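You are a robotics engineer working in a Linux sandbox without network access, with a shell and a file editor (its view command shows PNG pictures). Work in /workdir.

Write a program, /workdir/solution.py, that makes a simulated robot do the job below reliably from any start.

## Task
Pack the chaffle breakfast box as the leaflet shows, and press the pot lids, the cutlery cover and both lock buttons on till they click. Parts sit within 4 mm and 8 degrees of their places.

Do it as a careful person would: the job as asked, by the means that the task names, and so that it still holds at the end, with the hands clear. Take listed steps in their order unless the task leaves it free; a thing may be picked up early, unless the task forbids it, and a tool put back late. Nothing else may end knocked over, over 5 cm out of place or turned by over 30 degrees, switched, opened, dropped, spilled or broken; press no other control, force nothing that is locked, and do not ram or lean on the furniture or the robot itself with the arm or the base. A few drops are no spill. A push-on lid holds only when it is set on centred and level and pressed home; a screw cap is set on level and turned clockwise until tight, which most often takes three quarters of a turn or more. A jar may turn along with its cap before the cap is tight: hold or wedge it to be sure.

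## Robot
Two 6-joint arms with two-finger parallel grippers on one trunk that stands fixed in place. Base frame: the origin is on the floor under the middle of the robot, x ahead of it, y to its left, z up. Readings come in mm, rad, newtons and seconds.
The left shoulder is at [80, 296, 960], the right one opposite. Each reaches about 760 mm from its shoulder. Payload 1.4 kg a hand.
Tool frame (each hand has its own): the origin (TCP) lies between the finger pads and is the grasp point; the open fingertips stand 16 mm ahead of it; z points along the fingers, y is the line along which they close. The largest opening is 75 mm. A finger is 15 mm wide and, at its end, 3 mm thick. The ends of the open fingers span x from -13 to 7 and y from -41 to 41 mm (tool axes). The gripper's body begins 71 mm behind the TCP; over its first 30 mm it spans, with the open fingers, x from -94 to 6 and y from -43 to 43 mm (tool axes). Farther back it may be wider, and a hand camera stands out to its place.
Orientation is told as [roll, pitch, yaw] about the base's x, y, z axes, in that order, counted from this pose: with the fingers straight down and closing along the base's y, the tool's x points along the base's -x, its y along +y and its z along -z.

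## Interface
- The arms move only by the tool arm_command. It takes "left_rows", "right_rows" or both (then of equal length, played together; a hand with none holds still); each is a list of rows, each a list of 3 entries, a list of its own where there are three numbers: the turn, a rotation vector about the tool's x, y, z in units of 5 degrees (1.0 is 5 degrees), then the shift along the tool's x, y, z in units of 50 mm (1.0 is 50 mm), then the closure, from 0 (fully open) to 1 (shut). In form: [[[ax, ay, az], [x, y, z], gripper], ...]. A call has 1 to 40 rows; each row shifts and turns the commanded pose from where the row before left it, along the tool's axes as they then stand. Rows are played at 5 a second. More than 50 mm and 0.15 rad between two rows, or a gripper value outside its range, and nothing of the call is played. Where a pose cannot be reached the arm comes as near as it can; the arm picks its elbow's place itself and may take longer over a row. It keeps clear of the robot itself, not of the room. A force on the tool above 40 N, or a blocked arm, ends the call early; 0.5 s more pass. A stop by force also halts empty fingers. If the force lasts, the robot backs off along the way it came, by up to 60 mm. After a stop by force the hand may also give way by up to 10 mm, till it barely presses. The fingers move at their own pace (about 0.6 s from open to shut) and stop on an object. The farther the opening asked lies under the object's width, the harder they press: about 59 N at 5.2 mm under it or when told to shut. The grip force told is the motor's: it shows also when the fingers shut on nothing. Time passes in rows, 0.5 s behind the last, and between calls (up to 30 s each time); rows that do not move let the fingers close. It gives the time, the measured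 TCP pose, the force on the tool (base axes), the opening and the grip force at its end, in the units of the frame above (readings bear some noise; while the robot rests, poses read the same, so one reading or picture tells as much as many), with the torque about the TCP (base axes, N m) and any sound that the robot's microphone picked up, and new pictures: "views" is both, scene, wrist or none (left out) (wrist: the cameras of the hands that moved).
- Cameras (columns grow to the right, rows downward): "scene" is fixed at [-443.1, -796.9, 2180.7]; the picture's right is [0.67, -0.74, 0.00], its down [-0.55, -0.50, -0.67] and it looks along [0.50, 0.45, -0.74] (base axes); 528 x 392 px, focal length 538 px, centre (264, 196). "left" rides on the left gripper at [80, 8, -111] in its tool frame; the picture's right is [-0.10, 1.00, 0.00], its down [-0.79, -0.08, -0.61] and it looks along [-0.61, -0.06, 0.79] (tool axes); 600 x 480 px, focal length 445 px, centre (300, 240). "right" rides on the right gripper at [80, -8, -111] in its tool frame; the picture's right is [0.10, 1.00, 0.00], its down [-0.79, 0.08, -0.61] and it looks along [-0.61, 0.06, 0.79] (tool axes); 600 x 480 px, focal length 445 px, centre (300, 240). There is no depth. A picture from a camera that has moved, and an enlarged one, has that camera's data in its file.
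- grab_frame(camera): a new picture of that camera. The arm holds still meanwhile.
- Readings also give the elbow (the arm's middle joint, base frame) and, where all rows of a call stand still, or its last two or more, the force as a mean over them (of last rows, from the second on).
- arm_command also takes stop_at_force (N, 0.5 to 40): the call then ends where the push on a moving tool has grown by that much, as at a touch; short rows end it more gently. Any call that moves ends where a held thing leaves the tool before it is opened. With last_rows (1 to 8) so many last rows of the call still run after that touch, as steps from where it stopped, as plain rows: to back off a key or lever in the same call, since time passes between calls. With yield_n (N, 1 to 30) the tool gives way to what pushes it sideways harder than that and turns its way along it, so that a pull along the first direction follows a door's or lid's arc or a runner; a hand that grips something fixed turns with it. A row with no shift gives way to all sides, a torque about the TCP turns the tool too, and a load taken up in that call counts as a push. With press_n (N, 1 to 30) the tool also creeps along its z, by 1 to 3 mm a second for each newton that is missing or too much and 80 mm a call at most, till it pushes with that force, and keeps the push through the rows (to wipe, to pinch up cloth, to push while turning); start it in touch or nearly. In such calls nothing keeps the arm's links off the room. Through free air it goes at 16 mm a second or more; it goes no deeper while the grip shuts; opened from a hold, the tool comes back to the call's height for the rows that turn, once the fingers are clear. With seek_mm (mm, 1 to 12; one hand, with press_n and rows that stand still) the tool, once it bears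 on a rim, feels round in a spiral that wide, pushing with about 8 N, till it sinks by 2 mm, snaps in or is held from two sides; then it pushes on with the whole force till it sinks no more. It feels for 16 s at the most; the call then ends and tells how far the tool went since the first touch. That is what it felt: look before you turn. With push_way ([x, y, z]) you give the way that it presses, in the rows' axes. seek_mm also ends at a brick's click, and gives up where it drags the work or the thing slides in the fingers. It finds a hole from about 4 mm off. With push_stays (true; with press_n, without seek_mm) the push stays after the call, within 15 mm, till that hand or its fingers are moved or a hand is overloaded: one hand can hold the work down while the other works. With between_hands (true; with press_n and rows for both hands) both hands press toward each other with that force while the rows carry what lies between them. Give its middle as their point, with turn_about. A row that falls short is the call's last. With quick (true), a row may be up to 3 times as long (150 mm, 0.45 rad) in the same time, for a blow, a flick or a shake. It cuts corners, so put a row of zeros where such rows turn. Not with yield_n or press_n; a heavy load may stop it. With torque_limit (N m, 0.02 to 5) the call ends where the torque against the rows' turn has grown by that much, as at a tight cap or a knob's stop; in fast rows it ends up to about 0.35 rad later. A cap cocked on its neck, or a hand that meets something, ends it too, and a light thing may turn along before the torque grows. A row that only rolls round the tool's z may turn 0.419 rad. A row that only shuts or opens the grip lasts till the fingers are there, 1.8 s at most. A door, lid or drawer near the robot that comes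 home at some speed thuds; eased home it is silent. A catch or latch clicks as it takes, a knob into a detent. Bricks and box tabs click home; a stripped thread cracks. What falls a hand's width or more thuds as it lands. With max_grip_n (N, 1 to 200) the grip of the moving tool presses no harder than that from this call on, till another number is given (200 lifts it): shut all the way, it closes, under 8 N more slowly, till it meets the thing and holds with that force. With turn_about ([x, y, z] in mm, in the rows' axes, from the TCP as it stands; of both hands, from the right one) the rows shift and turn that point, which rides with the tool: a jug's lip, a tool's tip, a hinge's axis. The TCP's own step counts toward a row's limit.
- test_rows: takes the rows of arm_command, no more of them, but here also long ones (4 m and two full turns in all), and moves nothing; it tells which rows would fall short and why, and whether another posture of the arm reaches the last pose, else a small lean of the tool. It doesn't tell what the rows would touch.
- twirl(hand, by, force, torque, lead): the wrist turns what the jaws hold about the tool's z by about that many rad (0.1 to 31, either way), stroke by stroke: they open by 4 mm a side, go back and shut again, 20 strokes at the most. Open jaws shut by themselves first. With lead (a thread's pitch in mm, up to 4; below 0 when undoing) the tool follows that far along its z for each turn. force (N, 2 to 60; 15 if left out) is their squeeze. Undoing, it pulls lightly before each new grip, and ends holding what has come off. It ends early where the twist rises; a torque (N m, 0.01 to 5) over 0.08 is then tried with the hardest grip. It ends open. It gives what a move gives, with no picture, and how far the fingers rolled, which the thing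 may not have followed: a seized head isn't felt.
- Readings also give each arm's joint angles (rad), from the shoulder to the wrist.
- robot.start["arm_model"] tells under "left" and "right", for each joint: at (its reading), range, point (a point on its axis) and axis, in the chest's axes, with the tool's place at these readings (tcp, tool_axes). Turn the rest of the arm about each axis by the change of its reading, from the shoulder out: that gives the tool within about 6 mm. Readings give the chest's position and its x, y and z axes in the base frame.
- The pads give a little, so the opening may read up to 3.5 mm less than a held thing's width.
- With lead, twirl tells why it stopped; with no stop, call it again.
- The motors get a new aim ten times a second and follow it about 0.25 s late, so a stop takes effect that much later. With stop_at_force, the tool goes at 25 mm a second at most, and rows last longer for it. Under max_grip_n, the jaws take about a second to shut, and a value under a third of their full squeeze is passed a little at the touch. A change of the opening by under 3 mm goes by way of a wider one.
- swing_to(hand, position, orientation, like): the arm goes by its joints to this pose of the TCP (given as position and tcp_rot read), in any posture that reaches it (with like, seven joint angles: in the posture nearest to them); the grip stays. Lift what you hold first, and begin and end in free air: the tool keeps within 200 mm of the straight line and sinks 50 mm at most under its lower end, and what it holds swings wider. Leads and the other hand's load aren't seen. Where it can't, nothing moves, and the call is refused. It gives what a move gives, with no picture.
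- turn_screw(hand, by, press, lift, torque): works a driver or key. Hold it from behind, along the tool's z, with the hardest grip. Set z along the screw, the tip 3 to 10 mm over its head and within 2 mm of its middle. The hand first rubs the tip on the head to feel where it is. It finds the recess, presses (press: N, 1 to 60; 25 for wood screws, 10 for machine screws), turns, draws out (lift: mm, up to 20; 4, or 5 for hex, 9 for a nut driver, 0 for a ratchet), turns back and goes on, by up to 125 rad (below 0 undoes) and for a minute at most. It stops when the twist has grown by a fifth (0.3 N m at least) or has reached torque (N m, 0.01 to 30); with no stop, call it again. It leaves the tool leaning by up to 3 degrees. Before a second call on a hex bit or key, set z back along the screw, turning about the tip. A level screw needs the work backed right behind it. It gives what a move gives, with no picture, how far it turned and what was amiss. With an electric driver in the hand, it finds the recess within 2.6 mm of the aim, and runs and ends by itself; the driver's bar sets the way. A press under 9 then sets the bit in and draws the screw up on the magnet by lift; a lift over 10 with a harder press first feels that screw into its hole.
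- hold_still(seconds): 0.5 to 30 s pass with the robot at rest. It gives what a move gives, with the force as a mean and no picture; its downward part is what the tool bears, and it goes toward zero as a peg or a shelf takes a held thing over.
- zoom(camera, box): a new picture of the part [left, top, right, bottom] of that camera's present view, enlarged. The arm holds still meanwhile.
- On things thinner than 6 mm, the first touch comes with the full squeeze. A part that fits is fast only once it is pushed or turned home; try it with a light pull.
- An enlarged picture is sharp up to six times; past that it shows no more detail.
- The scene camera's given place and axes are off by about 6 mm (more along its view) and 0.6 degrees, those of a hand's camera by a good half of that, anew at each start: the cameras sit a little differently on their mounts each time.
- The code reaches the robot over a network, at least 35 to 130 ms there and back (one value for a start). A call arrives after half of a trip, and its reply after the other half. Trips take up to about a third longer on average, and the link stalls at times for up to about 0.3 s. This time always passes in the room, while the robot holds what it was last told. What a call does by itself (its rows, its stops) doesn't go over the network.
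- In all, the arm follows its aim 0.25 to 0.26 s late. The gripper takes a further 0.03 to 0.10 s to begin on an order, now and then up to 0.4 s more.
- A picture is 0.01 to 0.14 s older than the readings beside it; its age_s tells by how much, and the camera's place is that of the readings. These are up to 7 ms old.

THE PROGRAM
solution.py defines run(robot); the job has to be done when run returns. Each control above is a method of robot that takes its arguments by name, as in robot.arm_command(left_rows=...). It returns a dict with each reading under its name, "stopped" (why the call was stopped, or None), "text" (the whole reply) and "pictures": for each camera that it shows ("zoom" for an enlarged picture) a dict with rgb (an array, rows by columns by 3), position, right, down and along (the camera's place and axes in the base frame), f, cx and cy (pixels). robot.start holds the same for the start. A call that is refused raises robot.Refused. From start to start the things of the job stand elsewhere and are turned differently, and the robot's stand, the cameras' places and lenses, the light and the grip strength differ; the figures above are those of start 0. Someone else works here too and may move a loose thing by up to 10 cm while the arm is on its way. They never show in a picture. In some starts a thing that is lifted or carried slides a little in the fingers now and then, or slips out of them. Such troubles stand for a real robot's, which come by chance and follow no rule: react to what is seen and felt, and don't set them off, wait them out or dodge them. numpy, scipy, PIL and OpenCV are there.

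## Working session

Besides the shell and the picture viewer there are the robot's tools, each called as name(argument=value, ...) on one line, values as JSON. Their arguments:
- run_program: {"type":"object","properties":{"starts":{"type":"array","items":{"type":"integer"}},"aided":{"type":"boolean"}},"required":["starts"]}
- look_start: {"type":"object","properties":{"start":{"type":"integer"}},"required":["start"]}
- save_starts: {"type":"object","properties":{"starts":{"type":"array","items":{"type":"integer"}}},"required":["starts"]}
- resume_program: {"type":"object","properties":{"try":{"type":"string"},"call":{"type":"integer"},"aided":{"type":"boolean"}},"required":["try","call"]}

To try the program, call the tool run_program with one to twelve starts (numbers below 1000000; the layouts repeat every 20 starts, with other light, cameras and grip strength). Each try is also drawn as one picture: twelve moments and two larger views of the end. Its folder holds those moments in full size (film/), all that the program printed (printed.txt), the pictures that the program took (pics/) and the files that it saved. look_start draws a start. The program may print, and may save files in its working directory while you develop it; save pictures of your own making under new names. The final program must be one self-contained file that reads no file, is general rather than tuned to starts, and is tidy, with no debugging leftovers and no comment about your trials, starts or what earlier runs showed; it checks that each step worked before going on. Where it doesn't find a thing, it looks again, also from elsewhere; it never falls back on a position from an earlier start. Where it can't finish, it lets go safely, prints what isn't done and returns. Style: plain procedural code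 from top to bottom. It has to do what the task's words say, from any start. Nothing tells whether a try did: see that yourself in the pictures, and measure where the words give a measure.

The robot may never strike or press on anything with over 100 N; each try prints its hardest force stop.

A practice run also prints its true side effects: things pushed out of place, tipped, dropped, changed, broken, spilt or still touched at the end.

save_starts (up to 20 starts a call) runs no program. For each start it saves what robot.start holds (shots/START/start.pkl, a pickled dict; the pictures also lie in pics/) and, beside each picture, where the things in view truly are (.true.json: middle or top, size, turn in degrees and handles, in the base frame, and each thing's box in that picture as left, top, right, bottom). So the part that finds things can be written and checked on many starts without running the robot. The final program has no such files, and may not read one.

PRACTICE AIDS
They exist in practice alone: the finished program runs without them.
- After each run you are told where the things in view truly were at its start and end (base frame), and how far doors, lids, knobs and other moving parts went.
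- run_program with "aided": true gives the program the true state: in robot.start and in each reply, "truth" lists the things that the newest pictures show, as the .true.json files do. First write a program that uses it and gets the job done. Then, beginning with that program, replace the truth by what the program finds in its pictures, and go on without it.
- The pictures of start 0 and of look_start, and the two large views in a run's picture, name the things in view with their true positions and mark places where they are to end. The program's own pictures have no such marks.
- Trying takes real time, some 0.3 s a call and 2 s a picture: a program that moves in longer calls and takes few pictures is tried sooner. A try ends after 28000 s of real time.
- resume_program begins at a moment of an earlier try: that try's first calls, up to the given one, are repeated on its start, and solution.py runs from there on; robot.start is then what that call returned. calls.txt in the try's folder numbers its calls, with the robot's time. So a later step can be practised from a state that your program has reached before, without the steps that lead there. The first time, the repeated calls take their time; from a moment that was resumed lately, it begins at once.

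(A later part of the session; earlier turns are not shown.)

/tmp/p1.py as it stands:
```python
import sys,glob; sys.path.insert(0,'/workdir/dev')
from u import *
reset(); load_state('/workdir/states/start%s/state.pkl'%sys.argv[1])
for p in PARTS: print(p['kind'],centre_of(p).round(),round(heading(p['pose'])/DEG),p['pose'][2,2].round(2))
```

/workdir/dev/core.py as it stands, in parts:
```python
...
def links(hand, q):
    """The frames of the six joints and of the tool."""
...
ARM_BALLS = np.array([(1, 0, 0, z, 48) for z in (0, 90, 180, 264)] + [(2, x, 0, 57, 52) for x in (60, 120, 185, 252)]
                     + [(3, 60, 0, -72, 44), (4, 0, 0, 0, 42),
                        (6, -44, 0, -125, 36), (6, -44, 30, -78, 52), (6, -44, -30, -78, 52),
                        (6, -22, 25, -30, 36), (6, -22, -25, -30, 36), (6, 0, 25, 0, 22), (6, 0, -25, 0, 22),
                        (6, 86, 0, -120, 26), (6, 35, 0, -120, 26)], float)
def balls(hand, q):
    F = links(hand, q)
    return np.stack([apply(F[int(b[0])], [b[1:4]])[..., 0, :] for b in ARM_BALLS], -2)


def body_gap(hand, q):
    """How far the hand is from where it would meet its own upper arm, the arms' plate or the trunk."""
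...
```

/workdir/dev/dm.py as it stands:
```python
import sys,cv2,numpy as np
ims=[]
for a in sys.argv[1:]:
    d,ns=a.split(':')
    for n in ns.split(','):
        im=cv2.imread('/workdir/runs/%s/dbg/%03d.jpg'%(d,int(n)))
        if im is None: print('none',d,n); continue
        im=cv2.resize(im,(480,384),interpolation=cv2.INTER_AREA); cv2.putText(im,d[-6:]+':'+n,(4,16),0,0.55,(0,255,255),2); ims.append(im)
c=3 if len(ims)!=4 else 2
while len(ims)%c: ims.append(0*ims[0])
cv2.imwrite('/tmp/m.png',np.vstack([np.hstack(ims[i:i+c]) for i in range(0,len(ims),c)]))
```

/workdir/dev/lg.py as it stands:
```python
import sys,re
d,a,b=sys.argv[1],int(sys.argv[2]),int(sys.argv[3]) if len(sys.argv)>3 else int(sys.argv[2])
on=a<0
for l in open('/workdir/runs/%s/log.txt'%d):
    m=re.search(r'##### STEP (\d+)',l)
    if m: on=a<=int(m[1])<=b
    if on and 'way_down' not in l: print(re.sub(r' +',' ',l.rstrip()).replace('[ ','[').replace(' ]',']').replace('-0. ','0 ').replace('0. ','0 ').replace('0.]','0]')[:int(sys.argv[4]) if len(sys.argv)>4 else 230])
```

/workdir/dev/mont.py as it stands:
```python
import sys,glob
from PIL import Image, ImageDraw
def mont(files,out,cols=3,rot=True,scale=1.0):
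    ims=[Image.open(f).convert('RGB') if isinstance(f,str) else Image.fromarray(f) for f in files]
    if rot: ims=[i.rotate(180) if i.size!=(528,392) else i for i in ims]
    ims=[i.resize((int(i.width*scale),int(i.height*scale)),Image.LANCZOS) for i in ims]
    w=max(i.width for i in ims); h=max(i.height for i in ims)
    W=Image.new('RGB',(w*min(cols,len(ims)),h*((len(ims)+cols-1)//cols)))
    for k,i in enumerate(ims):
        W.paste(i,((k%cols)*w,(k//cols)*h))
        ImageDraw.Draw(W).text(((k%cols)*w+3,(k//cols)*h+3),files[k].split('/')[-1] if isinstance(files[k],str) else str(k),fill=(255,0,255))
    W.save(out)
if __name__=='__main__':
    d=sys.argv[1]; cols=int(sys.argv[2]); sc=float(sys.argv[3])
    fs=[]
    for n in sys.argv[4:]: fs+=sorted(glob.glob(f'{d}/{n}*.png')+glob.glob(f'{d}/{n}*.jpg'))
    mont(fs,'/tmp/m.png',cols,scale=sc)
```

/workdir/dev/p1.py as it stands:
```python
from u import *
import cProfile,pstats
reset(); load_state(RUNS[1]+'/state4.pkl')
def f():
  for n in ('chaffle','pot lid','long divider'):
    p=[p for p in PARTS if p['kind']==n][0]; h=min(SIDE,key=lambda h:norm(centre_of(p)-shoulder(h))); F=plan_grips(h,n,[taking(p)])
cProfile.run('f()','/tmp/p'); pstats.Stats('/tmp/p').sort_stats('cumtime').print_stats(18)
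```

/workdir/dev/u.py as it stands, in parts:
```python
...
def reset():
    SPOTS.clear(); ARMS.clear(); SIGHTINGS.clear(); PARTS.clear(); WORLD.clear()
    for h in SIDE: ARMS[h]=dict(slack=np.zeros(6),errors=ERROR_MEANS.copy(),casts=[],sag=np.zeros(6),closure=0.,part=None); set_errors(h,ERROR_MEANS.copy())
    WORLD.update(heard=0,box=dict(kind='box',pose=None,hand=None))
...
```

View /tmp/f.png

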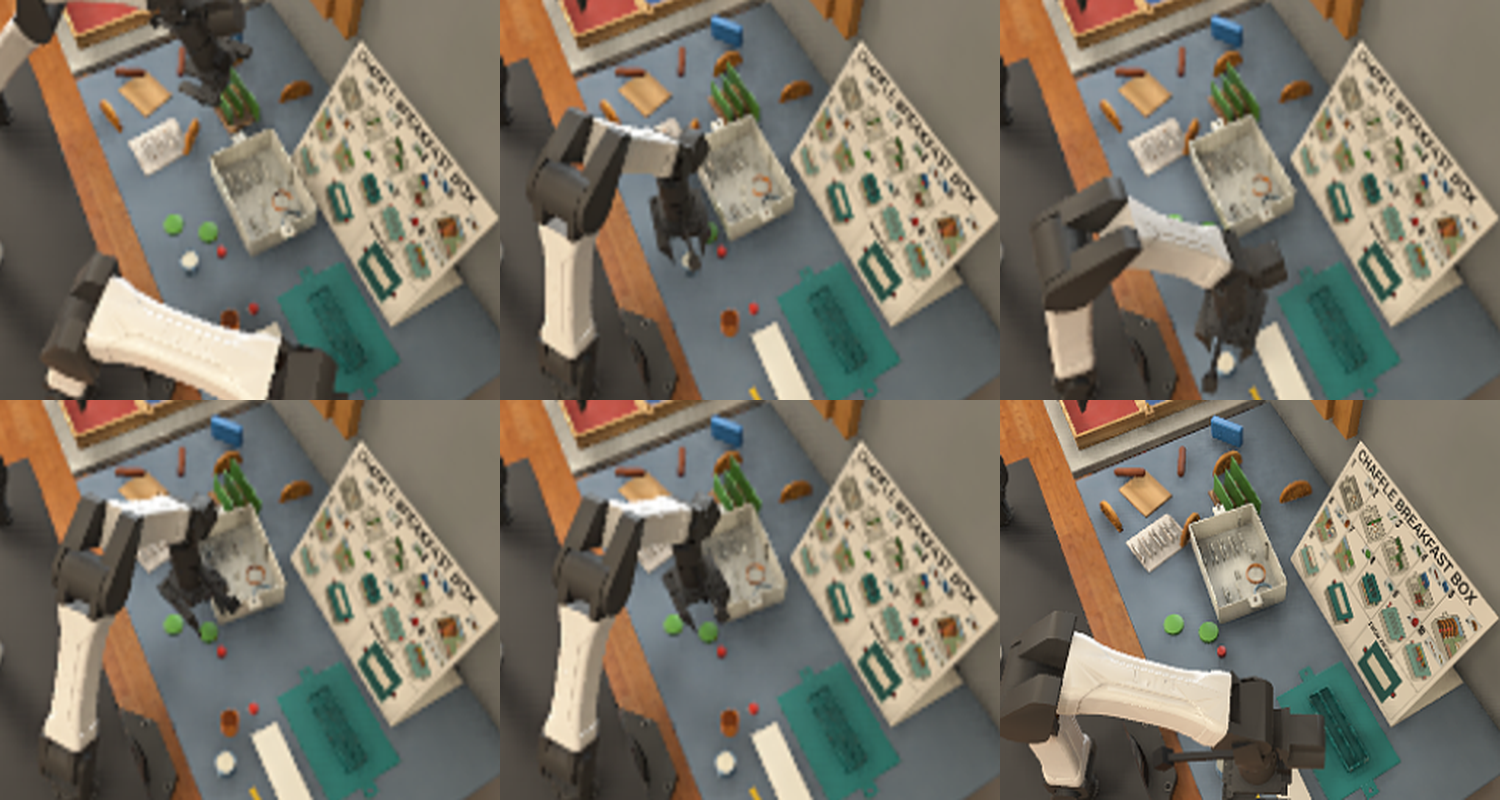

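View /tmp/m.png

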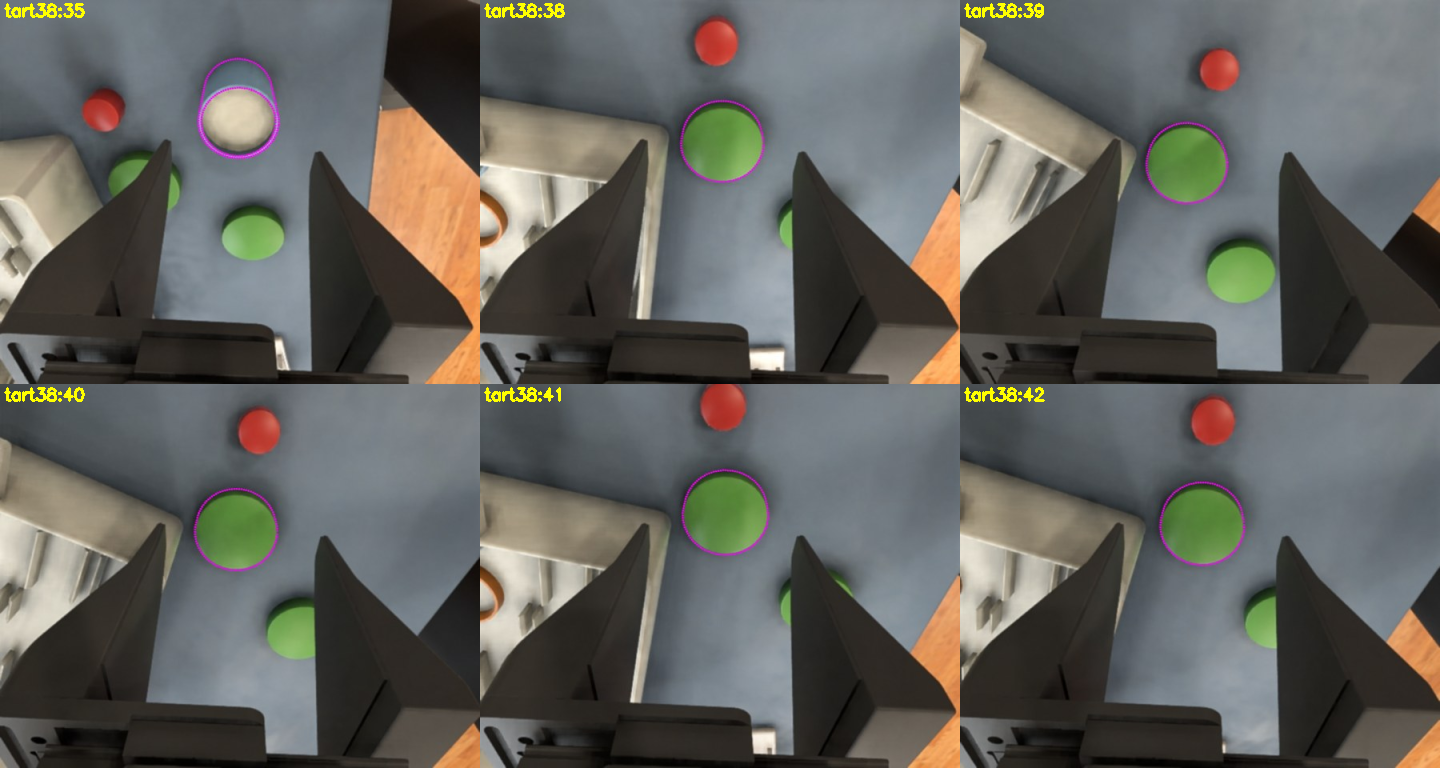

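```bash
cd /workdir; grep -h "meet the robot's body" runs/*/log.txt | cut -c1-330 | sed 's/.*TEXT//' | awk '{print}' | sort -u | head -20; cat > /tmp/b1.py <<'E'
import sys; sys.path.insert(0,'/workdir/dev')
from u import *
reset()
for h,q in (('left',[1.264, 0.585, 1.667, 0.304, 2.559, 0.855]),('right',[0.956, 0.527, 1.944, 0.408, 1.822, 0.904])):
    q=np.array(q); F=links(h,q); print(h,body_gap(h,q)); print(np.array([f[:3,3] for f in F]).round()); print(np.c_[balls(h,q),ARM_BALLS[:,4]][8:].round())
E
python3 /tmp/b1.py; grep -n "def near" -A4 src/*.py; cat src/f_looking.py
```

```text
 left hand out of reach, approached as far as the arm can: row 1 (row 1: the arm would meet the robot's body; short by 4.0 mm and 0.0 rad) q [1.26, 0.588, 0.0, 1.672, 0.29, 2.555, 0.852]
 left hand out of reach, approached as far as the arm can: row 1 (row 1: the arm would meet the robot's body; short by 4.0 mm and 0.0 rad) q [1.262, 0.588, 0.0, 1.67, 0.291, 2.557, 0.855]
 left hand out of reach, approached as far as the arm can: row 1 (row 1: the arm would meet the robot's body; short by 5.0 mm and 0.0 rad) q [1.262, 0.585, 0.0, 1.669, 0.3, 2.557, 0.855]
 left hand out of reach, approached as far as the arm can: row 2 (row 2: the arm would meet the robot's body; short by 8.0 mm and 0.0 rad) q [1.26, 0.588, 0.0, 1.672, 0.29, 2.555, 0.853]
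 left hand out of reach, approached as far as the arm can: row 21 (row 21: the arm would meet the robot's body; short by 12.0 mm and 0.0 rad) q [1.264, 0.585, 0.0, 1.667, 0.304, 2.559, 0.855]
 right hand out of reach, approached as far as the arm can: row 2 (row 2: the arm would meet the robot's body; short by 6.0 mm and 0.0 rad) q [0.956, 0.527, 0.0, 1.944, 0.408, 1.822, 0.904]
left -9.718086092874415
[[  60.  300.  957.]
 [  66.  281.  957.]
 [ 107.  142. 1178.]
 [ 177.  -75. 1071.]
 [ 191. -114. 1010.]
 [ 191. -114. 1010.]
 [ 320. -118.  896.]]
[[ 205. -161. 1045.   44.]
 [ 191. -114. 1010.   42.]
 [ 228. -116.  991.   36.]
 [ 271.  -88.  971.   52.]
 [ 268. -148.  969.   52.]
 [ 304.  -93.  930.   36.]
 [ 301. -143.  928.   36.]
 [ 321.  -93.  897.   22.]
 [ 318. -143.  895.   22.]
 [ 174. -108.  873.   26.]
 [ 197. -111.  918.   26.]]
right -14.439050086651065
[[  60. -300.  957.]
 [  72. -284.  957.]
 [ 145. -175. 1186.]
 [ 262.  -12. 1033.]
 [ 274.    3.  962.]
 [ 274.    3.  962.]
 [ 293.   13.  791.]]
[[307.  50. 980.  44.]
 [274.   3. 962.  42.]
 [289.   6. 924.  36.]
 [305.  39. 881.  52.]
 [307. -21. 878.  52.]
 [302.  37. 829.  36.]
 [303. -13. 826.  36.]
 [292.  38. 793.  22.]
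 [294. -12. 790.  22.]
 [170.   5. 872.  26.]
 [217.   6. 890.  26.]]
src/g_finding.py:66:def near(point, others, distance=260):
src/g_finding.py-67-    return [p for p in others if norm(centre_of(p) - point) < distance]
src/g_finding.py-68-
src/g_finding.py-69-
src/g_finding.py-70-def at_rest(shape, pose):

# ---------------------------------------------------------------- choosing where to look from

FOCAL = 445.


def camera_choices(hand, targets, distances, maps, count=1500):
    """Joint angles from which the hand's camera has one of the targets in the free part of its picture."""
    targets = np.reshape(targets, (-1, 3))
    targets = targets[RANDOM.integers(len(targets), size=count)]
    toward = np.arctan2(targets[:, 1] - 300 * SIDE[hand], targets[:, 0] - 60)
    yaw, lean, roll, column, row, distance = RANDOM.uniform([-1, -0.35, -1.7, 230, 80, distances[0]],
                                                            [1, 0.9, 1.7, 370, 190, distances[1]], (count, 6)).T
    tools = about(2, toward + yaw) @ about(1, -lean) @ about(2, roll) @ about(1, np.pi)
    spot = apply(mount(hand), unit(np.c_[column - 300, row - 240, np.full(count, FOCAL)]) * distance[:, None])
    tools[:, :3, 3] = targets - (tools[:, :3, :3] @ spot[..., None])[..., 0]
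    q = solve_joints(hand, tools)
    q = q[(joint_room(hand, q) > 0.06) & (q[:, 2] > 0.7) & (tools[:, 0, 3] > 190)]
    return q[(headroom(hand, q, maps) > 22) & (body_gap(hand, q) > 5)]


def planned_view(hand, q):
    """The view that the camera would have, without a picture."""
    frames = links(hand, q)
    return dict(hand=hand, pose=frames[6] @ mount(hand), f=FOCAL, centre=np.array([299.5, 239.5]), codes=np.empty((480, 600), bool),
                robot=arm_solids(hand, frames, ARMS[hand]['opening'], False))


def in_sight(hand, q, points):
    """Which points lie in the picture beside the fingers, and the rays to them, for each set of joint angles."""
    view = planned_view(hand, home(hand))
    free = np.pad(cv2.erode(1 - paint(view, view['robot']), np.ones((15, 15)))[8:-8, 8:-8], 8)
    cameras = links(hand, q)[6] @ mount(hand)
    u = np.clip(pixels(view, apply(inverse(cameras), points)), 0, [599, 479]).astype(int)
    return free[u[..., 1], u[..., 0]] > 0, points - cameras[:, None, :3, 3]


def effort(hand, q):
    return abs(q - true_joints(hand)).max(-1)


def look_from(hand, choices, maps):
    """A picture from the first of the choices that the arm can get to."""
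    for q in choices[:6]:
        try:
            travel(hand, q, maps, rest=1)
            return take(hand)
        except Setback:
            pass
    raise Setback(f'the {hand} camera has no place to look from')


def note_box(view, fit, elsewhere):
    if elsewhere:
        SPOTS.append(fit[0])
    note_sightings(view, {len(SPOTS) - 1: fit})
    calibrate()
    WORLD['box']['pose'] = SPOTS[-1]


def find_box():
    """Looks over the table with either hand until the box is seen."""
    maps = relief()
    for y in (-50, -300, 200, -50, -450, 350) * 3:
        hand = 'left' if y + RANDOM.uniform(-150, 150) > 0 else 'right'
        q = camera_choices(hand, (520, y, TABLE), (400, 520), maps)
        around = block(440, 640, y - 200, y + 200, TABLE, TABLE + 60)
        seen, rays = in_sight(hand, q, np.vstack([around, (around + around.mean(0)) / 2]))
        view = look_from(hand, q[np.argsort(-seen.mean(1) + unit(rays)[..., 2].mean(1))], maps)
        fit = search_box(view)
        if fit and fit[2] > 0.58 and fit[3] > 300:
            return note_box(view, fit, True)
    raise Setback('the box is not to be seen')


def calibrate_arm(hand, wanted=9):
    """Sights the box from postures that differ as much as may be."""
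    maps, box, done = relief(), WORLD['box'], [home(hand)]
    for _ in range(2 * wanted):
        if sum(s[0] == hand for s in SIGHTINGS) >= wanted:
            return
        corners = apply(box['pose'], KINDS['box']['hull'])
        q = camera_choices(hand, corners.mean(0), (270, 560), maps, 2500)
        seen, rays = in_sight(hand, q, corners)
        sight = seen.mean(1) * (unit(rays)[..., 2].mean(1) < -0.5)
        q = q[sight >= min(0.85, np.sort(sight)[-20:][0])]
        novelty = norm((q[:, None] - done) * [1.5, 1, 0.7, 1, 1.3, 0.8]).min(1)
        view = look_from(hand, q[np.argsort(0.25 * effort(hand, q) - novelty)], maps)
        done.append(true_joints(hand))
        fit = track(KINDS['box'], box['pose'], alone(view), weights(10, 10, 10, 2, 2, 2), (12, 8, 6, 4, 3, 2, 2))
        if fit[2] < 0.58:
            fit = search_box(view, box['pose'])
        if fit[2] < 0.55:
            fit = search_box(view) or fit
        if fit[2] > 0.55 and fit[3] > 200:
            note_box(view, fit, norm(fit[0][:3, 3] - box['pose'][:3, 3]) > (15 if sum(s[0] == hand for s in SIGHTINGS) > 3 else 70))


def survey(low, high, times=2):
    """Pictures that show each spot of a stretch of the table so many times."""
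    maps, views = relief(), []
    x, y = np.meshgrid(np.arange(low[0], high[0], 30), np.arange(low[1], high[1], 30))
    spots = np.c_[x.ravel(), y.ravel(), np.full(x.size, TABLE + 15)]
    need = np.full(len(spots), float(times))
    for hand in SIDE:
        own = spots[:, 1] * SIDE[hand] > -150
        q = camera_choices(hand, spots[own], (330, 500), maps, 2500) if own.any() else []
        if not len(q):
            continue
        seen, rays = in_sight(hand, q, spots)
        seen = seen * np.clip((620 - norm(rays)) / 120, 0, 1) * np.clip((-unit(rays)[..., 2] - 0.42) / 0.2, 0, 1)
        share = np.where((spots[:, 1] * SIDE[hand] > -40) | (hand == 'right'), 1, 0.1)
        while len(views) < 24:
            gain = np.minimum(seen, need) @ share
            if gain.max() < min(22, 0.12 * len(spots)):
                break
            views.append(look_from(hand, q[np.argsort(-gain / (1 + 0.15 * effort(hand, q)))], maps))
            alike = norm(q - true_joints(hand))
            need = np.maximum(need - seen[alike.argmin()], 0)
            seen[alike < 0.5] = 0
    return views


def begin(robot):
    """Sets up what is known before anything has been seen, and brings both arms home."""
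    for known in (ARMS, WORLD, PARTS, SIGHTINGS, SPOTS):
        known.clear()
    for hand in SIDE:
        ARMS[hand] = dict(slack=np.zeros(6), casts=[], sag=np.zeros(6), closure=0., part=None)
        set_errors(hand, ERROR_MEANS.copy())
    x = ORIGIN[0] + np.arange(MAP_SIZE[0], dtype=np.float32)
    unknown = np.tile(TABLE + np.clip(100 + 2 * (x[:, None] - 620), 100, 300), MAP_SIZE[1])
    WORLD.update(robot=robot, heard=0, box=dict(kind='box', pose=None, hand=None), fixtures=unknown.astype(np.float32))
    PARTS.append(WORLD['box'])
    read(robot.start)
    for hand in SIDE:
        resync(hand)
    for hand in SIDE:
        travel(hand, home(hand))
```

```bash
cd /workdir; python3 dev/lg.py 022_start23 0 2 190 | grep -v "settle\|lower"
```

```text
 129.0 c77 p35 ##### STEP 0 long divider
 129.0 c77 p35 box_goal -> [550 -44.] [410 -64.] ['cheese pot', 'syrup pot', 'pot lid', 'button', 'button']
 129.0 c77 p35 grab right cheese pot [363. 47. 759.] mark 15.17 which 0 span 38 lean3 roll0 at [1. 0 26.] slant [0 0 0]
 137.6 c80 p36 observe cheese pot s0.90 d[-0.6 -1.1 -0.1 0 0 -0.5] warp [0 0.1 -0.4 0 0 -0]
 145.3 c87 p36 grab -> opening 36.90
 146.8 c89 p37 set_down right cheese pot [380 -285. 740] drop 0.00 lean3 roll0
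 151.0 c91 p38 observe cheese pot s0.81 d[0.5 -1.1 0.6 -0.1 -0.1 -0] warp [0 0 0 0 0 0]
 157.0 c96 p38 grab right syrup pot [355. -123. 759.] mark 15.46 which 0 span 38 lean0 roll0 at [-1. 0 30] slant [0 0 0]
 162.3 c99 p39 observe syrup pot s1.00 d[0.9 0.5 -0.2 0 -0.1 -0.1] warp [0.1 0 -0.5 0 0 0]
 169.7 c106 p39 grab -> opening 36.70
 171.2 c108 p40 set_down right syrup pot [455. -475. 740] drop 0.00 lean0 roll0
 175.5 c110 p41 observe syrup pot s0.83 d[0.3 0 -0.4 0.1 -0.2 -0.1] warp [0 0 0 0 0 -0]
 182.5 c116 p41 grab right pot lid [381. -48. 745.] mark 13.73 which 0 span 45 lean3 roll0 at [0 0 17.] slant [0 0 0]
 188.1 c119 p42 observe pot lid s0.96 d[0.3 -1.5 -0.1 0 0 0.7] warp [0 -0.1 -0.2 0 0 0]
 195.6 c126 p42 grab -> opening 44.10
 197.1 c128 p43 set_down right pot lid [340 -515. 740] drop 0.00 lean3 roll0
 202.7 c130 p44 observe pot lid s0.94 d[-0.6 -0.1 -0.6 0 -0.3 0] warp [0 0 0 0 0 0]
 208.6 c135 p44 grab left button [435. -99. 747.] mark 14.82 which 0 span 20 lean17 roll0 at [-5. 0 17.] slant [0 0 0]
 215.7 c138 p45 observe button s0.69 d[-1.9 0.1 -0.1 0 0 -0.1] warp [-0.1 0 -0.3 0 0 -0]
 223.1 c145 p45 grab -> opening 19.00
 224.7 c147 p46 set_down left button [335. 180 740] drop 0.00 lean17 roll0
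 228.4 c149 p47 observe button s1.00 d[-0.1 -0.6 -0.9 -0.4 -1.1 0.1] warp [0 0 0 0 0 0]
 234.7 c154 p47 grab right button [434. -156. 747.] mark 14.79 which 0 span 20 lean18 roll0 at [8. 0 17.] slant [0 0 0]
 242.4 c157 p48 observe button s0.97 d[0.1 0.1 -0.3 0 0 -0.3] warp [-0.2 0 -0.7 0 0 -0]
 249.5 c164 p48 grab -> opening 18.60
 251.0 c166 p49 set_down right button [510 -510 740] drop 0.00 lean18 roll0
 255.5 c168 p50 observe button s1.00 d[0.8 0.2 -0.5 -0.1 0.3 0] warp [0 0 0 0 0 0]
 262.6 c174 p50 grab right box [550 -44. 779.] mark 9.24 which 1 span 10 lean1 roll0 at [1. -78. 42.] slant [0 0 0]
 268.4 c177 p51 observe box s0.10 d[0 0 0 0 0 0] warp [0 0 0 0 0 0]
 268.4 c177 p51 recover !!! the box is not where it was [30.6, 35.6]
 274.4 c178 p51 look_for box
 291.4 c189 p56 find_again -> box True [569. -94. 780] -89.61
 291.4 c189 p56 look_for -> [569. -94. 780] [0 0 1.]
 291.4 c189 p56 box_goal -> [569. -94.] [414. -64.] []
 291.4 c189 p56 grab right box [569. -94. 780] mark 9.42 which 1 span 10 lean1 roll0 at [1. -78. 43.] slant [0 0 0]
 299.9 c193 p57 observe box s0.87 d[0.7 -0.3 0 -0.2 -0.1 -0] warp [0 0 0 0.1 0 0]
 307.8 c200 p57 grab -> opening 9.80
 307.8 c200 p57 drag box [-30.9 -154.8 -0.6 0 0 0] lean1 roll0
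 316.7 c205 p57 drag -> [414. -65. 780]
 318.1 c207 p58 observe box s0.74 d[2.5 4. 0.1 0 0 -0.1] warp [-0.2 0.3 0.2 0 0 -0]
 318.1 c207 p58 grab right long divider [629. 186. 775.] mark 3.80 which 0 span 4 lean63 roll3 at [81. 0 43.] slant [3. 0 -3.]
 323.1 c210 p59 observe stand s0.21 d[0 0 0 0 0 0] long divider s0.04 d[0 0 0 0 0 0] warp [0 0 0 0 0 0]
 323.1 c210 p59 recover !!! the long divider is not where it was [30.6, 28.0]
 323.1 c210 p59 look_for stand
 337.6 c221 p64 find_again -> stand True [602. 192. 752.] -103.08
 337.6 c221 p64 observe stand s0.92 d[-0.1 1.4 -0.2 -0.2 0 -0] long divider s0.81 d[-0.3 2.1 -2.6 -1.1 -0.4 -0.3] warp [0 0.3 -0.7 0.2 -0.1 -0]
 337.6 c221 p64 observe stand s0.91 d[0.1 -0.1 -0.1 0 0 0] short divider s0.78 d[0 -7.2 -1.2 0.1 0.1 -0.1] warp [-0.2 -0.1 -0.5 0.1 0 -0]
 337.6 c221 p64 observe stand s0.93 d[0.1 0.6 -0.2 0 0.1 -0.1] short divider s0.92 d[-0.1 -2.1 1. -0.6 0.5 0.3] warp [-0.2 0.1 -0.9 0.1 0 -0]
 337.6 c221 p64 look_for -> [604. 191. 751.] [0 0.05 1.]
 337.6 c221 p64 grab right long divider [635. 184. 774.] mark 3.48 which 0 span 4 lean64 roll5 at [65. 0 47.] slant [3. 0 -2.]
 346.0 c224 p65 observe stand s0.50 d[-2.5 -2.6 0.3 -0.1 -0.1 -0.4] long divider s0.64 d[-2.9 3.5 0 -0.1 -0.1 -0.7] warp [1.1 -0.5 0.1 0.1 0.1 -0.1]
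 356.4 c234 p65 grab -> opening 2.20
 358.0 c236 p66 hand_over right long divider [318. 30 850] [-8. 0 50] mark 10.61
 368.0 c241 p68 observe long divider s0.98 d[-0.1 0.3 0.5 0.5 0.2 0.2] warp [0 0.3 0 -0.1 0 -0]
 380.8 c247 p68 set_down left long divider [418. -67. 744.] drop 0.00 lean28 roll0
 389.1 c251 p70 observe box s0.79 d[0 0.1 -0.1 0.1 0 0.1] long divider s0.91 d[0.7 -0.7 -1.1 -0.3 0.2 0] warp [-0.2 -0.1 -1. 0.1 0.2 0]
 405.2 c267 p72 observe box s0.81 d[-0.1 0 0 0.1 0 0.2] long divider s0.78 d[-0.2 -0.4 0 -0.2 -0.3 -0.3] warp [0 -0.3 -0.5 0 0.2 0.2]
 405.2 c267 p72 seat_error -> long divider [-0.4 -0.4 0] 0.63
 407.1 c268 p72 === CHECKPOINT step 1 call 268 cpu 57 rss 341 00:21
 407.1 c268 p72 ##### STEP 1 short divider
 407.1 c268 p72 grab right short divider [597. 198. 773.] mark 5.37 which 0 span 3 lean64 roll3 at [48. 0 49.] slant [0 0 0]
 415.5 c272 p73 observe stand s0.33 d[0 0 0 0 0 0] short divider s0.06 d[0 0 0 0 0 0] warp [0 0 0 0 0 0]
 415.5 c272 p73 recover !!! the short divider is not where it was [6.2, 16.8]
 415.5 c272 p73 look_for stand
 429.4 c283 p78 find_again -> stand True [614. 190 751.] -106.41
 429.4 c283 p78 observe stand s0.88 d[0.1 -1.8 -0.1 0 0 0.1] short divider s0.89 d[-0.5 7.4 0.7 -0.2 0.2 0.9] warp [-0.7 0.3 -0.3 0 -0.2 -0.1]
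 429.4 c283 p78 observe stand s0.91 d[0.1 -0.7 -0.1 0 0 0] short divider s0.88 d[-0.3 2.3 0.5 -0.3 0.3 0.1] warp [-0.4 0.2 -0.3 0 -0.1 -0.1]
 429.4 c283 p78 look_for -> [611. 190 751.] [0 0.01 1.]
 429.4 c283 p78 grab right short divider [613. 190 774.] mark 5.22 which 0 span 5 lean66 roll0 at [44. 0 49.] slant [0 0 -5.]
 438.5 c287 p79 observe stand s0.66 d[0.2 -2.7 -0.2 -0.1 0 1.4] short divider s0.60 d[0.8 1.5 -0.3 -0.1 0 -2.3] warp [-0.7 -0.9 -0.2 0.1 -0.1 -0.1]
 446.8 c295 p79 grab -> opening 2.00
 448.4 c297 p80 hand_over right short divider [378. 113. 854.] [-5. 0 41.] mark 10.41
 457.5 c302 p82 observe short divider s0.94 d[-1.3 0.5 2.3 0.5 0.7 0.1] warp [-0.1 0.1 0 0 0 -0]
 473.0 c310 p82 set_down left short divider [465. -11. 744.] drop 0.00 lean39 roll0
 479.3 c314 p84 observe box s0.80 d[-0.2 -0.3 -0.1 0 0 -0.3] short divider s0.91 d[-0.8 -0.7 -0.6 -0.1 -0.6 -0.2] warp [-0.4 0.3 -0.5 0 0.1 -0.1]
 493.1 c329 p86 observe box s0.77 d[0.1 -0.2 0 0 0 0] short divider s0.88 d[-0.2 0 0.2 0 0.1 0] warp [0.3 0.3 0.4 0 0.1 -0.1]
 493.1 c329 p86 seat_error -> short divider [0.3 0.3 0.2] 0.09
 495.6 c330 p86 === CHECKPOINT step 2 call 330 cpu 66 rss 364 00:23
 495.6 c330 p86 ##### STEP 2 short divider
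 495.6 c330 p86 grab right short divider [582. 201. 776.] mark 5.95 which 0 span 4 lean66 roll0 at [29. 0 51.] slant [0 0 3.]
 505.3 c334 p87 observe stand s0.49 d[-0.1 -1. 0 0 -0.1 -2.6] short divider s0.45 d[-4.5 1.4 0.1 0 0 -4.2] warp [0 -0.3 -0.1 0.1 0 -0.1]
 505.3 c334 p87 recover !!! the short divider is not where it was [6.2, 22.2]
 505.3 c334 p87 look_for stand
 520.6 c345 p92 find_again -> stand False [611. 190 751.] -112.07
 520.6 c345 p92 find_again -> stand False [611. 190 751.] -112.07
 520.6 c345 p92 observe stand s0.75 d[-2.5 5.4 0 0.1 -0.1 -0.7] short divider s0.71 d[-1.8 -6.3 -2.7 0.4 -0.2 0.6] warp [1. 1.2 -0.7 -0.4 0.1 -0]
 520.6 c345 p92 look_for -> [617. 191. 751.] [0.01 0.01 1.]
 520.6 c345 p92 grab left short divider [580 209. 773.] mark 15.38 which 0 span 5 lean37 roll2 at [4. 0 37.] slant [2. 0 -4.]
 527.7 c348 p93 observe stand s0.70 d[0.3 2.6 -0.1 0 0 -0.6] short divider s0.53 d[-0.1 2.4 -0.1 0 0 -0.3] warp [-0.2 0.7 -0.2 -0.1 0 0]
 527.7 c348 p93 recover !!! the short divider is not where it was [32.3, 22.2]
 527.7 c348 p93 look_for stand
 538.8 c358 p98 find_again -> stand True [620 189. 751.] -113.62
 538.8 c358 p98 observe stand s0.80 d[0.5 -1.2 0.3 0 0.1 0.4] short divider s0.72 d[-1.1 -0.7 -0.2 0.3 0 -0.2] warp [0.1 -0.3 1.2 0.1 0.1 -0]
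 538.8 c358 p98 look_for -> [619. 189. 751.] [0.02 0.01 1.]
 538.8 c358 p98 grab left short divider [583. 209. 772.] mark 12.84 which 0 span 3 lean39 roll1 at [10 0 43.] slant [0 0 0]
 547.5 c361 p99 observe stand s0.83 d[-0.4 -0.1 0 0 0 0.1] short divider s0.64 d[0.7 0.2 0 0 0 0.3] warp [0.2 0 0 0 0 -0]
 555.0 c368 p99 grab -> opening 2.10
 556.5 c370 p100 set_down left short divider [413. -122. 744.] drop 0.00 lean39 roll0
 567.5 c374 p102 observe box s0.81 d[-0.3 -0.7 0 0 0 0.3] short divider s0.87 d[-1.3 0.8 2.6 0 0.7 -0.4] warp [-0.4 0.3 -0.4 0.1 -0.1 0]
 580.4 c388 p104 observe box s0.73 d[0 0.2 0 0 0 -0.1] short divider s0.95 d[-0.9 0.1 0 0 0 0.1] warp [0.2 0 0 0 0 -0]
 580.4 c388 p104 seat_error -> short divider [-0.2 -0.9 -0] 0.21
 582.4 c389 p104 === CHECKPOINT step 3 call 389 cpu 79 rss 400 00:26
```

```bash
cd /workdir; python3 dev/lg.py 022_start36 1 1 190 | grep -v "settle"| head -20; python3 dev/lg.py 022_start36 9 9 190; python3 dev/lg.py 022_start36 15 17 190 | grep -v "settle"
```

```text
 314.4 c233 p60 ##### STEP 1 short divider
 314.4 c233 p60 grab left short divider [613. 199. 772.] mark 15.34 which 0 span 3 lean40 roll3 at [8. 0 50] slant [0 0 0]
 319.0 c236 p61 observe stand s0.10 d[-0.1 -1. 0 0 0 0.3] short divider s0.75 d[-0.5 -4.9 -0.2 -0.1 -0.1 1.] warp [0.1 -0.3 0 0.1 0 -0]
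 324.5 c242 p61 lower -> [10.2 0] left 0.95 F [0 -1. 1.] xy [-0.8 0.3]
 327.0 c245 p61 grab -> opening 2.00
 328.5 c247 p62 set_down left short divider [454. -24. 743.] drop 0.00 lean41 roll0
 339.0 c251 p64 observe box s0.74 d[-1. 0.4 0 0 0 -0.4] short divider s0.91 d[-1.6 -0.2 2.9 0 0.9 -0.3] warp [-0.1 0 -0.3 0 0.1 -0.1]
 347.5 c260 p64 lower -> [56. 51. 37.4 23.8 10.1 -3.5] left 0.16 F [4. -1. 1.] xy [0.2 -0.3]
 350.8 c265 p66 observe box s0.76 d[-0.1 -0.1 0 0.1 0 0.1] short divider s0.92 d[0.4 0.1 0.2 -0.1 -0.1 -0.1] warp [0 0 -0.3 0.1 0 -0.1]
 350.8 c265 p66 seat_error -> short divider [0.1 0.2 0.1] 0.19
 352.6 c266 p66 === CHECKPOINT step 2 call 266 cpu 54 rss 306 00:20
 742.9 c545 p123 ##### STEP 9 chaffle
 742.9 c545 p123 grab left chaffle [624. 321. 763.] mark 14.53 which 0 span 16 lean13 roll10 at [-2. 0 45.] slant [10 0 -6.]
 747.5 c548 p124 observe chaffle s0.70 d[-0.3 3.9 0.4 -0.5 0 4.2] warp [-0.1 -0.3 0 0 0 0]
 752.5 c553 p124 lower -> [10.7 0] left -0.54 F [-6. 1. 0] xy [1.6 -0.8]
 755.4 c556 p124 settle -> [-1.1 -0.6 -2.9]
 757.8 c557 p124 grab -> opening 12.40
 761.2 c559 p125 set_down left chaffle [350 -23. 743.] drop 0.40 lean8 roll0
 766.1 c562 p127 in_hand True slid [10.4 0.5 1.7 -0.3 -0.1 0.5]
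 766.1 c562 p127 observe box s0.87 d[0 0 0 0 0 -0] chaffle s0.94 d[0.2 0.1 0 -0.1 0.2 -0.1] warp [0.6 0.3 0.3 0 -0.3 -0]
 776.4 c571 p127 settle -> [4.3 -3.9 3.4]
 777.5 c572 p127 lower -> [13. 8. -3.5] left 21.04 F [-3. 6. 8.] xy [3.8 -3.6]
 780.3 c576 p129 in_hand True slid [10.2 -0.9 -0.1 -1. 2.4 -1.2]
 780.3 c576 p129 observe box s0.77 d[-0.6 -0.5 0 0 0 0.1] chaffle s0.90 d[0.4 -0.3 -0.8 0.2 -0.5 0.1] warp [0.2 0.3 -0.3 -0.2 -0.1 0]
 789.3 c585 p129 settle -> [-0.4 -2.3 -5.4]
 791.9 c588 p129 lower -> [13. 8. -3.5] left 9.61 F [3. -4. 8.] xy [0.1 -2.2]
 792.9 c591 p131 observe box s0.78 d[-0.1 -0.3 0 0 0 -0.1] chaffle s0.87 d[0.3 -0.2 -0.5 0.3 -0.4 0.5] warp [-0.1 0.4 0.7 -0.1 -0.1 0]
 798.6 c597 p131 settle -> [0.1 0.1 -1.1]
 801.1 c600 p131 lower -> [13. 8. -3.5] left 9.15 F [4. -6. 7.] xy [0.1 -1.]
 802.0 c603 p133 observe box s0.81 d[-0.1 0.3 0 0 0 0] chaffle s0.89 d[-0.2 0.1 0.4 0 0 0] warp [-0.1 0 0.2 -0.1 0 0.1]
 805.5 c606 p133 settle -> [0 0 1.1]
 808.0 c609 p133 lower -> [13. 8. -3.5] left 9.78 F [3. -4. 7.] xy [0 -1.4]
 809.0 c612 p135 observe box s0.77 d[0.1 -0.1 0 0 0 -0.1] chaffle s0.86 d[-0.1 -0.1 -0.1 0 -0.1 -0.1] warp [0 0.2 0.8 -0.1 -0.1 0]
 813.5 c616 p135 lower -> [13. 8. -3.5] left 9.00 F [1. -3. 7.] xy [0.2 -1.3]
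 814.5 c619 p137 in_hand True slid [4.8 0 -1.6 0.1 -6. -0]
 814.5 c619 p137 observe box s0.81 d[0.2 0.1 0 0 0 0] chaffle s0.88 d[-0.1 0 -0.3 0.1 -0.1 -0] warp [0.1 0.2 0.2 -0.1 0 0.1]
 814.5 c619 p137 recover !!! the chaffle has slid in the fingers [12.4, 16.5]
 819.0 c621 p137 set_down left chaffle [345. 265. 740] drop 0.00 lean12 roll2
 822.8 c623 p138 observe chaffle s0.98 d[-0.2 0 0.6 -0.3 0.2 0] warp [0 0 0 0 0 0]
 831.0 c632 p138 settle -> [-3.6 4. 7.7]
 831.9 c633 p138 lower -> [-3.5] left 10.10 F [-3. 0 22.] xy [-3.6 7.]
 837.8 c637 p140 observe chaffle s0.81 d[2.9 0 0.4 -1.2 -1.2 -0.8] warp [0 0 0 0 0 -0]
 847.6 c646 p140 settle -> [-4.2 7.9 6.9]
 848.6 c647 p140 lower -> [-3.5] left 9.58 F [-2. 0 17.] xy [-4. 9.2]
 849.6 c648 p140 recover !!! something is in the way of the chaffle [12.4, 16.5]
 854.4 c649 p140 set_down left chaffle [525. 285. 740] drop 0.00 lean13 roll0
 857.3 c651 p141 observe chaffle s0.95 d[2.4 -0.1 -0.2 -0.5 -1. -0.2] warp [0 0 0 0 0 0]
 865.4 c660 p141 settle -> [-5.5 0.1 3.2]
 866.3 c661 p141 lower -> [-3.5] left 5.15 F [4. -4. 10] xy [-4.8 2.5]
 869.3 c664 p141 grab left chaffle [525. 285. 763.] mark 16.83 which 0 span 13 lean3 roll0 at [-3. 0 41.] slant [0 0 0]
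 873.1 c667 p142 observe chaffle s0.97 d[2.6 -4.9 -0.9 -0.4 0 -1.] warp [0.2 0.3 -0.2 0 0 -0]
 877.1 c671 p142 settle -> [-2.7 3.9 -8.1]
 878.9 c673 p142 lower -> [11. 0] left -3.47 F [0 0 1.] xy [0.1 0.9]
 881.2 c676 p142 settle -> [-1. 0.4 -1.9]
 882.9 c677 p142 grab -> opening 12.50
 884.4 c679 p143 set_down left chaffle [349. -22. 744.] drop 0.00 lean3 roll0
 891.4 c683 p145 observe box s0.85 d[-0.1 0.2 0 0 0 0.2] chaffle s0.85 d[-0.1 0.8 0.7 0.6 -0.1 -0.6] warp [1. -0.2 -0.2 -0.1 -0.1 -0]
 898.0 c689 p145 settle -> [-0.4 -0.1 -1.]
 900.5 c692 p145 lower -> [13. 8. -3.5] left -0.47 F [1. -3. 4.] xy [0.9 -1.]
 903.5 c697 p147 observe box s0.80 d[0.1 -0.6 0 0 0 0] chaffle s0.83 d[0.8 -1.2 -0.3 -0.2 0 -0.2] warp [0.4 0.2 0.7 -0.1 -0.1 -0]
 903.5 c697 p147 seat_error -> chaffle [-0.5 -0.7 -0.4] 0.27
 905.7 c698 p147 === CHECKPOINT step 10 call 698 cpu 112 rss 484 00:37
1084.9 c844 p173 ##### STEP 15 button
1084.9 c844 p173 grab right button [331. -235. 747.] mark 16.42 which 0 span 20 lean15 roll0 at [2. 0 18.] slant [0 0 0]
1088.9 c847 p174 observe button s0.00 d[0 0 0 0 0 0] warp [0 0 0 0 0 -0]
1088.9 c847 p174 recover !!! the button is not where it was [16.3, 35.7]
1088.9 c847 p174 look_for button
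1097.8 c855 p178 look_for -> [369. -207. 747.] [0 0 1.]
1097.8 c855 p178 seat_error -> button [-39.6 -251.3 -66.6] 2.12
1097.8 c855 p178 grab right button [369. -207. 747.] mark 12.19 which 0 span 20 lean42 roll0 at [4. 0 19.] slant [0 0 0]
1103.2 c858 p179 observe button s1.00 d[-0.7 1.3 0.1 0 0 -0.2] warp [-0.1 -0.1 0.2 0 0 0]
1107.8 c862 p179 lower -> [0] left 1.22 F [-1. -2. 3.] xy [2.7 -0.6]
1111.1 c866 p179 grab -> opening 18.90
1113.2 c868 p180 in_hand True slid [-3.6 0.3 4.1 -0.1 5.6 -0.1]
1113.2 c868 p180 set_down right button [408. 44. 807.] drop 0.00 lean36 roll0
1116.5 c871 p182 in_hand True slid [2.6 -0.2 -2.8 -0.3 -3. -0.3]
1116.5 c871 p182 observe box s0.65 d[0 0.5 -0.1 0 0 -0.1] button s0.97 d[0 -0.1 0.5 0 0.2 0] warp [0.2 -0.1 -0.3 0 0 -0]
1124.5 c878 p182 lower -> [9. 4. -3.5] left 6.94 F [0 1. 5.] xy [0.4 0.7]
1124.5 c878 p182 press right
1129.4 c881 p182 press -> 0 [0.5 0.7 6.6]
1131.9 c885 p184 observe box s0.64 d[-0.9 -0.4 0 0 0 0] button s0.98 d[-0.3 -0.1 1. 0 0 -0.2] warp [-0.4 0.1 -0.3 0 0 -0]
1131.9 c885 p184 seat_error -> button [0.5 -0.7 1.] 0.30
1131.9 c885 p184 press_home button
1143.9 c893 p184 lower -> [-3] left 0.18 F [-5. -4. 3.] xy [-0.5 -0]
1143.9 c893 p184 press right
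1145.6 c895 p184 TEXT heard: snap
1148.1 c896 p184 press -> 1 [-0.2 2.1 6.8]
1149.6 c897 p184 press_home -> True
1150.6 c898 p184 === CHECKPOINT step 16 call 898 cpu 147 rss 484 00:44
1150.6 c898 p184 ##### STEP 16 button
1150.6 c898 p184 grab right button [406. -334. 747.] mark 16.97 which 0 span 20 lean2 roll0 at [-1. 0 20] slant [0 0 0]
1155.7 c901 p185 observe button s1.00 d[0 1.3 -0.2 0 0 -0.2] warp [-0.1 -0.1 -0.5 0 0 -0]
1159.0 c904 p185 lower -> [0] left 0.01 F [0 0 2.] xy [0.5 0.6]
1162.2 c908 p185 grab -> opening 18.50
1163.7 c910 p186 set_down right button [406. -201. 807.] drop 0.00 lean2 roll0
1170.4 c914 p188 observe box s0.30 d[0 0 0 0 0 0] button s1.00 d[0.5 0 -1.1 -0.2 -0.6 -0] warp [-0.1 0 -0.3 0 0 -0]
1170.4 c914 p188 recover !!! the box is not where it was [16.3, 18.5]
1170.4 c914 p188 look_for box
1187.0 c925 p193 find_again -> box True [408. -77. 779.] -90.41
1187.0 c925 p193 look_for -> [408. -77. 779.] [0 0 1.]
1187.0 c925 p193 set_down right button [407. -201. 806.] drop 0.00 lean1 roll0
1196.1 c929 p195 observe box s0.64 d[0.9 -2.7 0 0 0 -0.3] button s0.97 d[-0.5 0.1 0.9 -0.2 -0.3 0] warp [0.3 0.8 -0.2 -0.1 0 0.1]
1202.1 c935 p195 lower -> [9. 4. -3.5] left 8.31 F [-1. -1. 7.] xy [0.9 0.4]
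1202.1 c935 p195 press right
1203.5 c937 p195 TEXT heard: snap
1205.6 c938 p195 press -> 1 [2.9 0.1 0.8]
1209.3 c941 p195 === CHECKPOINT step 17 call 941 cpu 155 rss 511 00:46
1209.3 c941 p195 ##### STEP 17 fork
1209.3 c941 p195 grab right fork [384. -469. 745.] mark 14.00 which 0 span 11 lean17 roll0 at [3. 0 19.] slant [0 0 0]
1213.6 c944 p196 observe fork s0.96 d[-0.6 0.8 -0.2 0 0 0] warp [0.1 -0.1 -0.4 0 0 0]
1217.7 c948 p196 lower -> [0] left 1.20 F [2. -2. 1.] xy [1.2 -0]
1219.5 c950 p196 grab -> opening 10.00
1221.0 c952 p197 set_down right fork [416. -79. 805.] drop 6.00 lean17 roll0
1232.4 c957 p199 observe box s0.82 d[-1. 1.9 0 0 0 0.1] lid s0.84 d[-0.8 1.7 -0.1 -0.1 0 0.3] fork s0.92 d[0.5 -0.1 0.6 -1.7 0 -0] warp [-0.5 -0.1 0 0 -0.1 0.1]
1237.5 c962 p199 lower -> [11. 6.] left 5.66 F [3. 1. -0] xy [0.3 0.3]
1239.2 c963 p199 let_go -> 12.90
1242.6 c967 p201 observe box s1.00 d[0.2 0.1 0 0 0 -0.1] lid s0.95 d[1.3 -0.7 0 0 0 -0] fork s0.95 d[0.7 -1. 0.3 -0.1 0.1 -0.1] warp [-0.4 0.1 0.3 0 -0.1 0.1]
1242.6 c967 p201 seat_error -> fork [-0.2 0.5 0.3] 0.12
1244.5 c968 p201 === CHECKPOINT step 18 call 968 cpu 159 rss 511 00:47
```

```bash
cd /workdir; python3 dev/dm.py 022_start23:58,64,72,86,92,98 022_start36:60,186,187; cp /tmp/m.png /tmp/m1.png; python3 dev/dm.py 022_start36:125,126,127,128,131,132,137,139,173; python3 /tmp/p1.py 16
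```

```text
box [ 558. -114.  779.] -90 1.0
stand [642. 184. 752.] -108 1.0
lid [ 585. -406.  748.] 90 1.0
ice pack [727. 334. 766.] -124 1.0
rack [438. 137. 752.] -90 1.0
cover [ 447. -454.  746.] -88 1.0
board [436. 306. 744.] -93 1.0
cheese pot [335.  12. 758.] 169 1.0
syrup pot [ 426. -116.  759.] -179 1.0
fork [ 384. -469.  745.] -89 1.0
spoon [ 329. -463.  744.] -101 1.0
pot lid [ 413. -257.  745.] -173 1.0
pot lid [ 323. -102.  745.] 9 1.0
button [ 406. -334.  747.] -71 1.0
button [ 331. -235.  747.] 17 1.0
chaffle [531. 171. 763.] 98 1.0
chaffle [333. 346. 763.] -148 1.0
chaffle [450. -13. 763.] -90 1.0
chaffle [624. 321. 763.] -100 1.0
sausage [370. 269. 754.] 22 0.99
sausage [531. 293. 750.] -112 1.0
long divider [673. 175. 775.] -108 1.0
short divider [642. 184. 775.] -108 1.0
short divider [612. 194. 775.] -108 1.0
```

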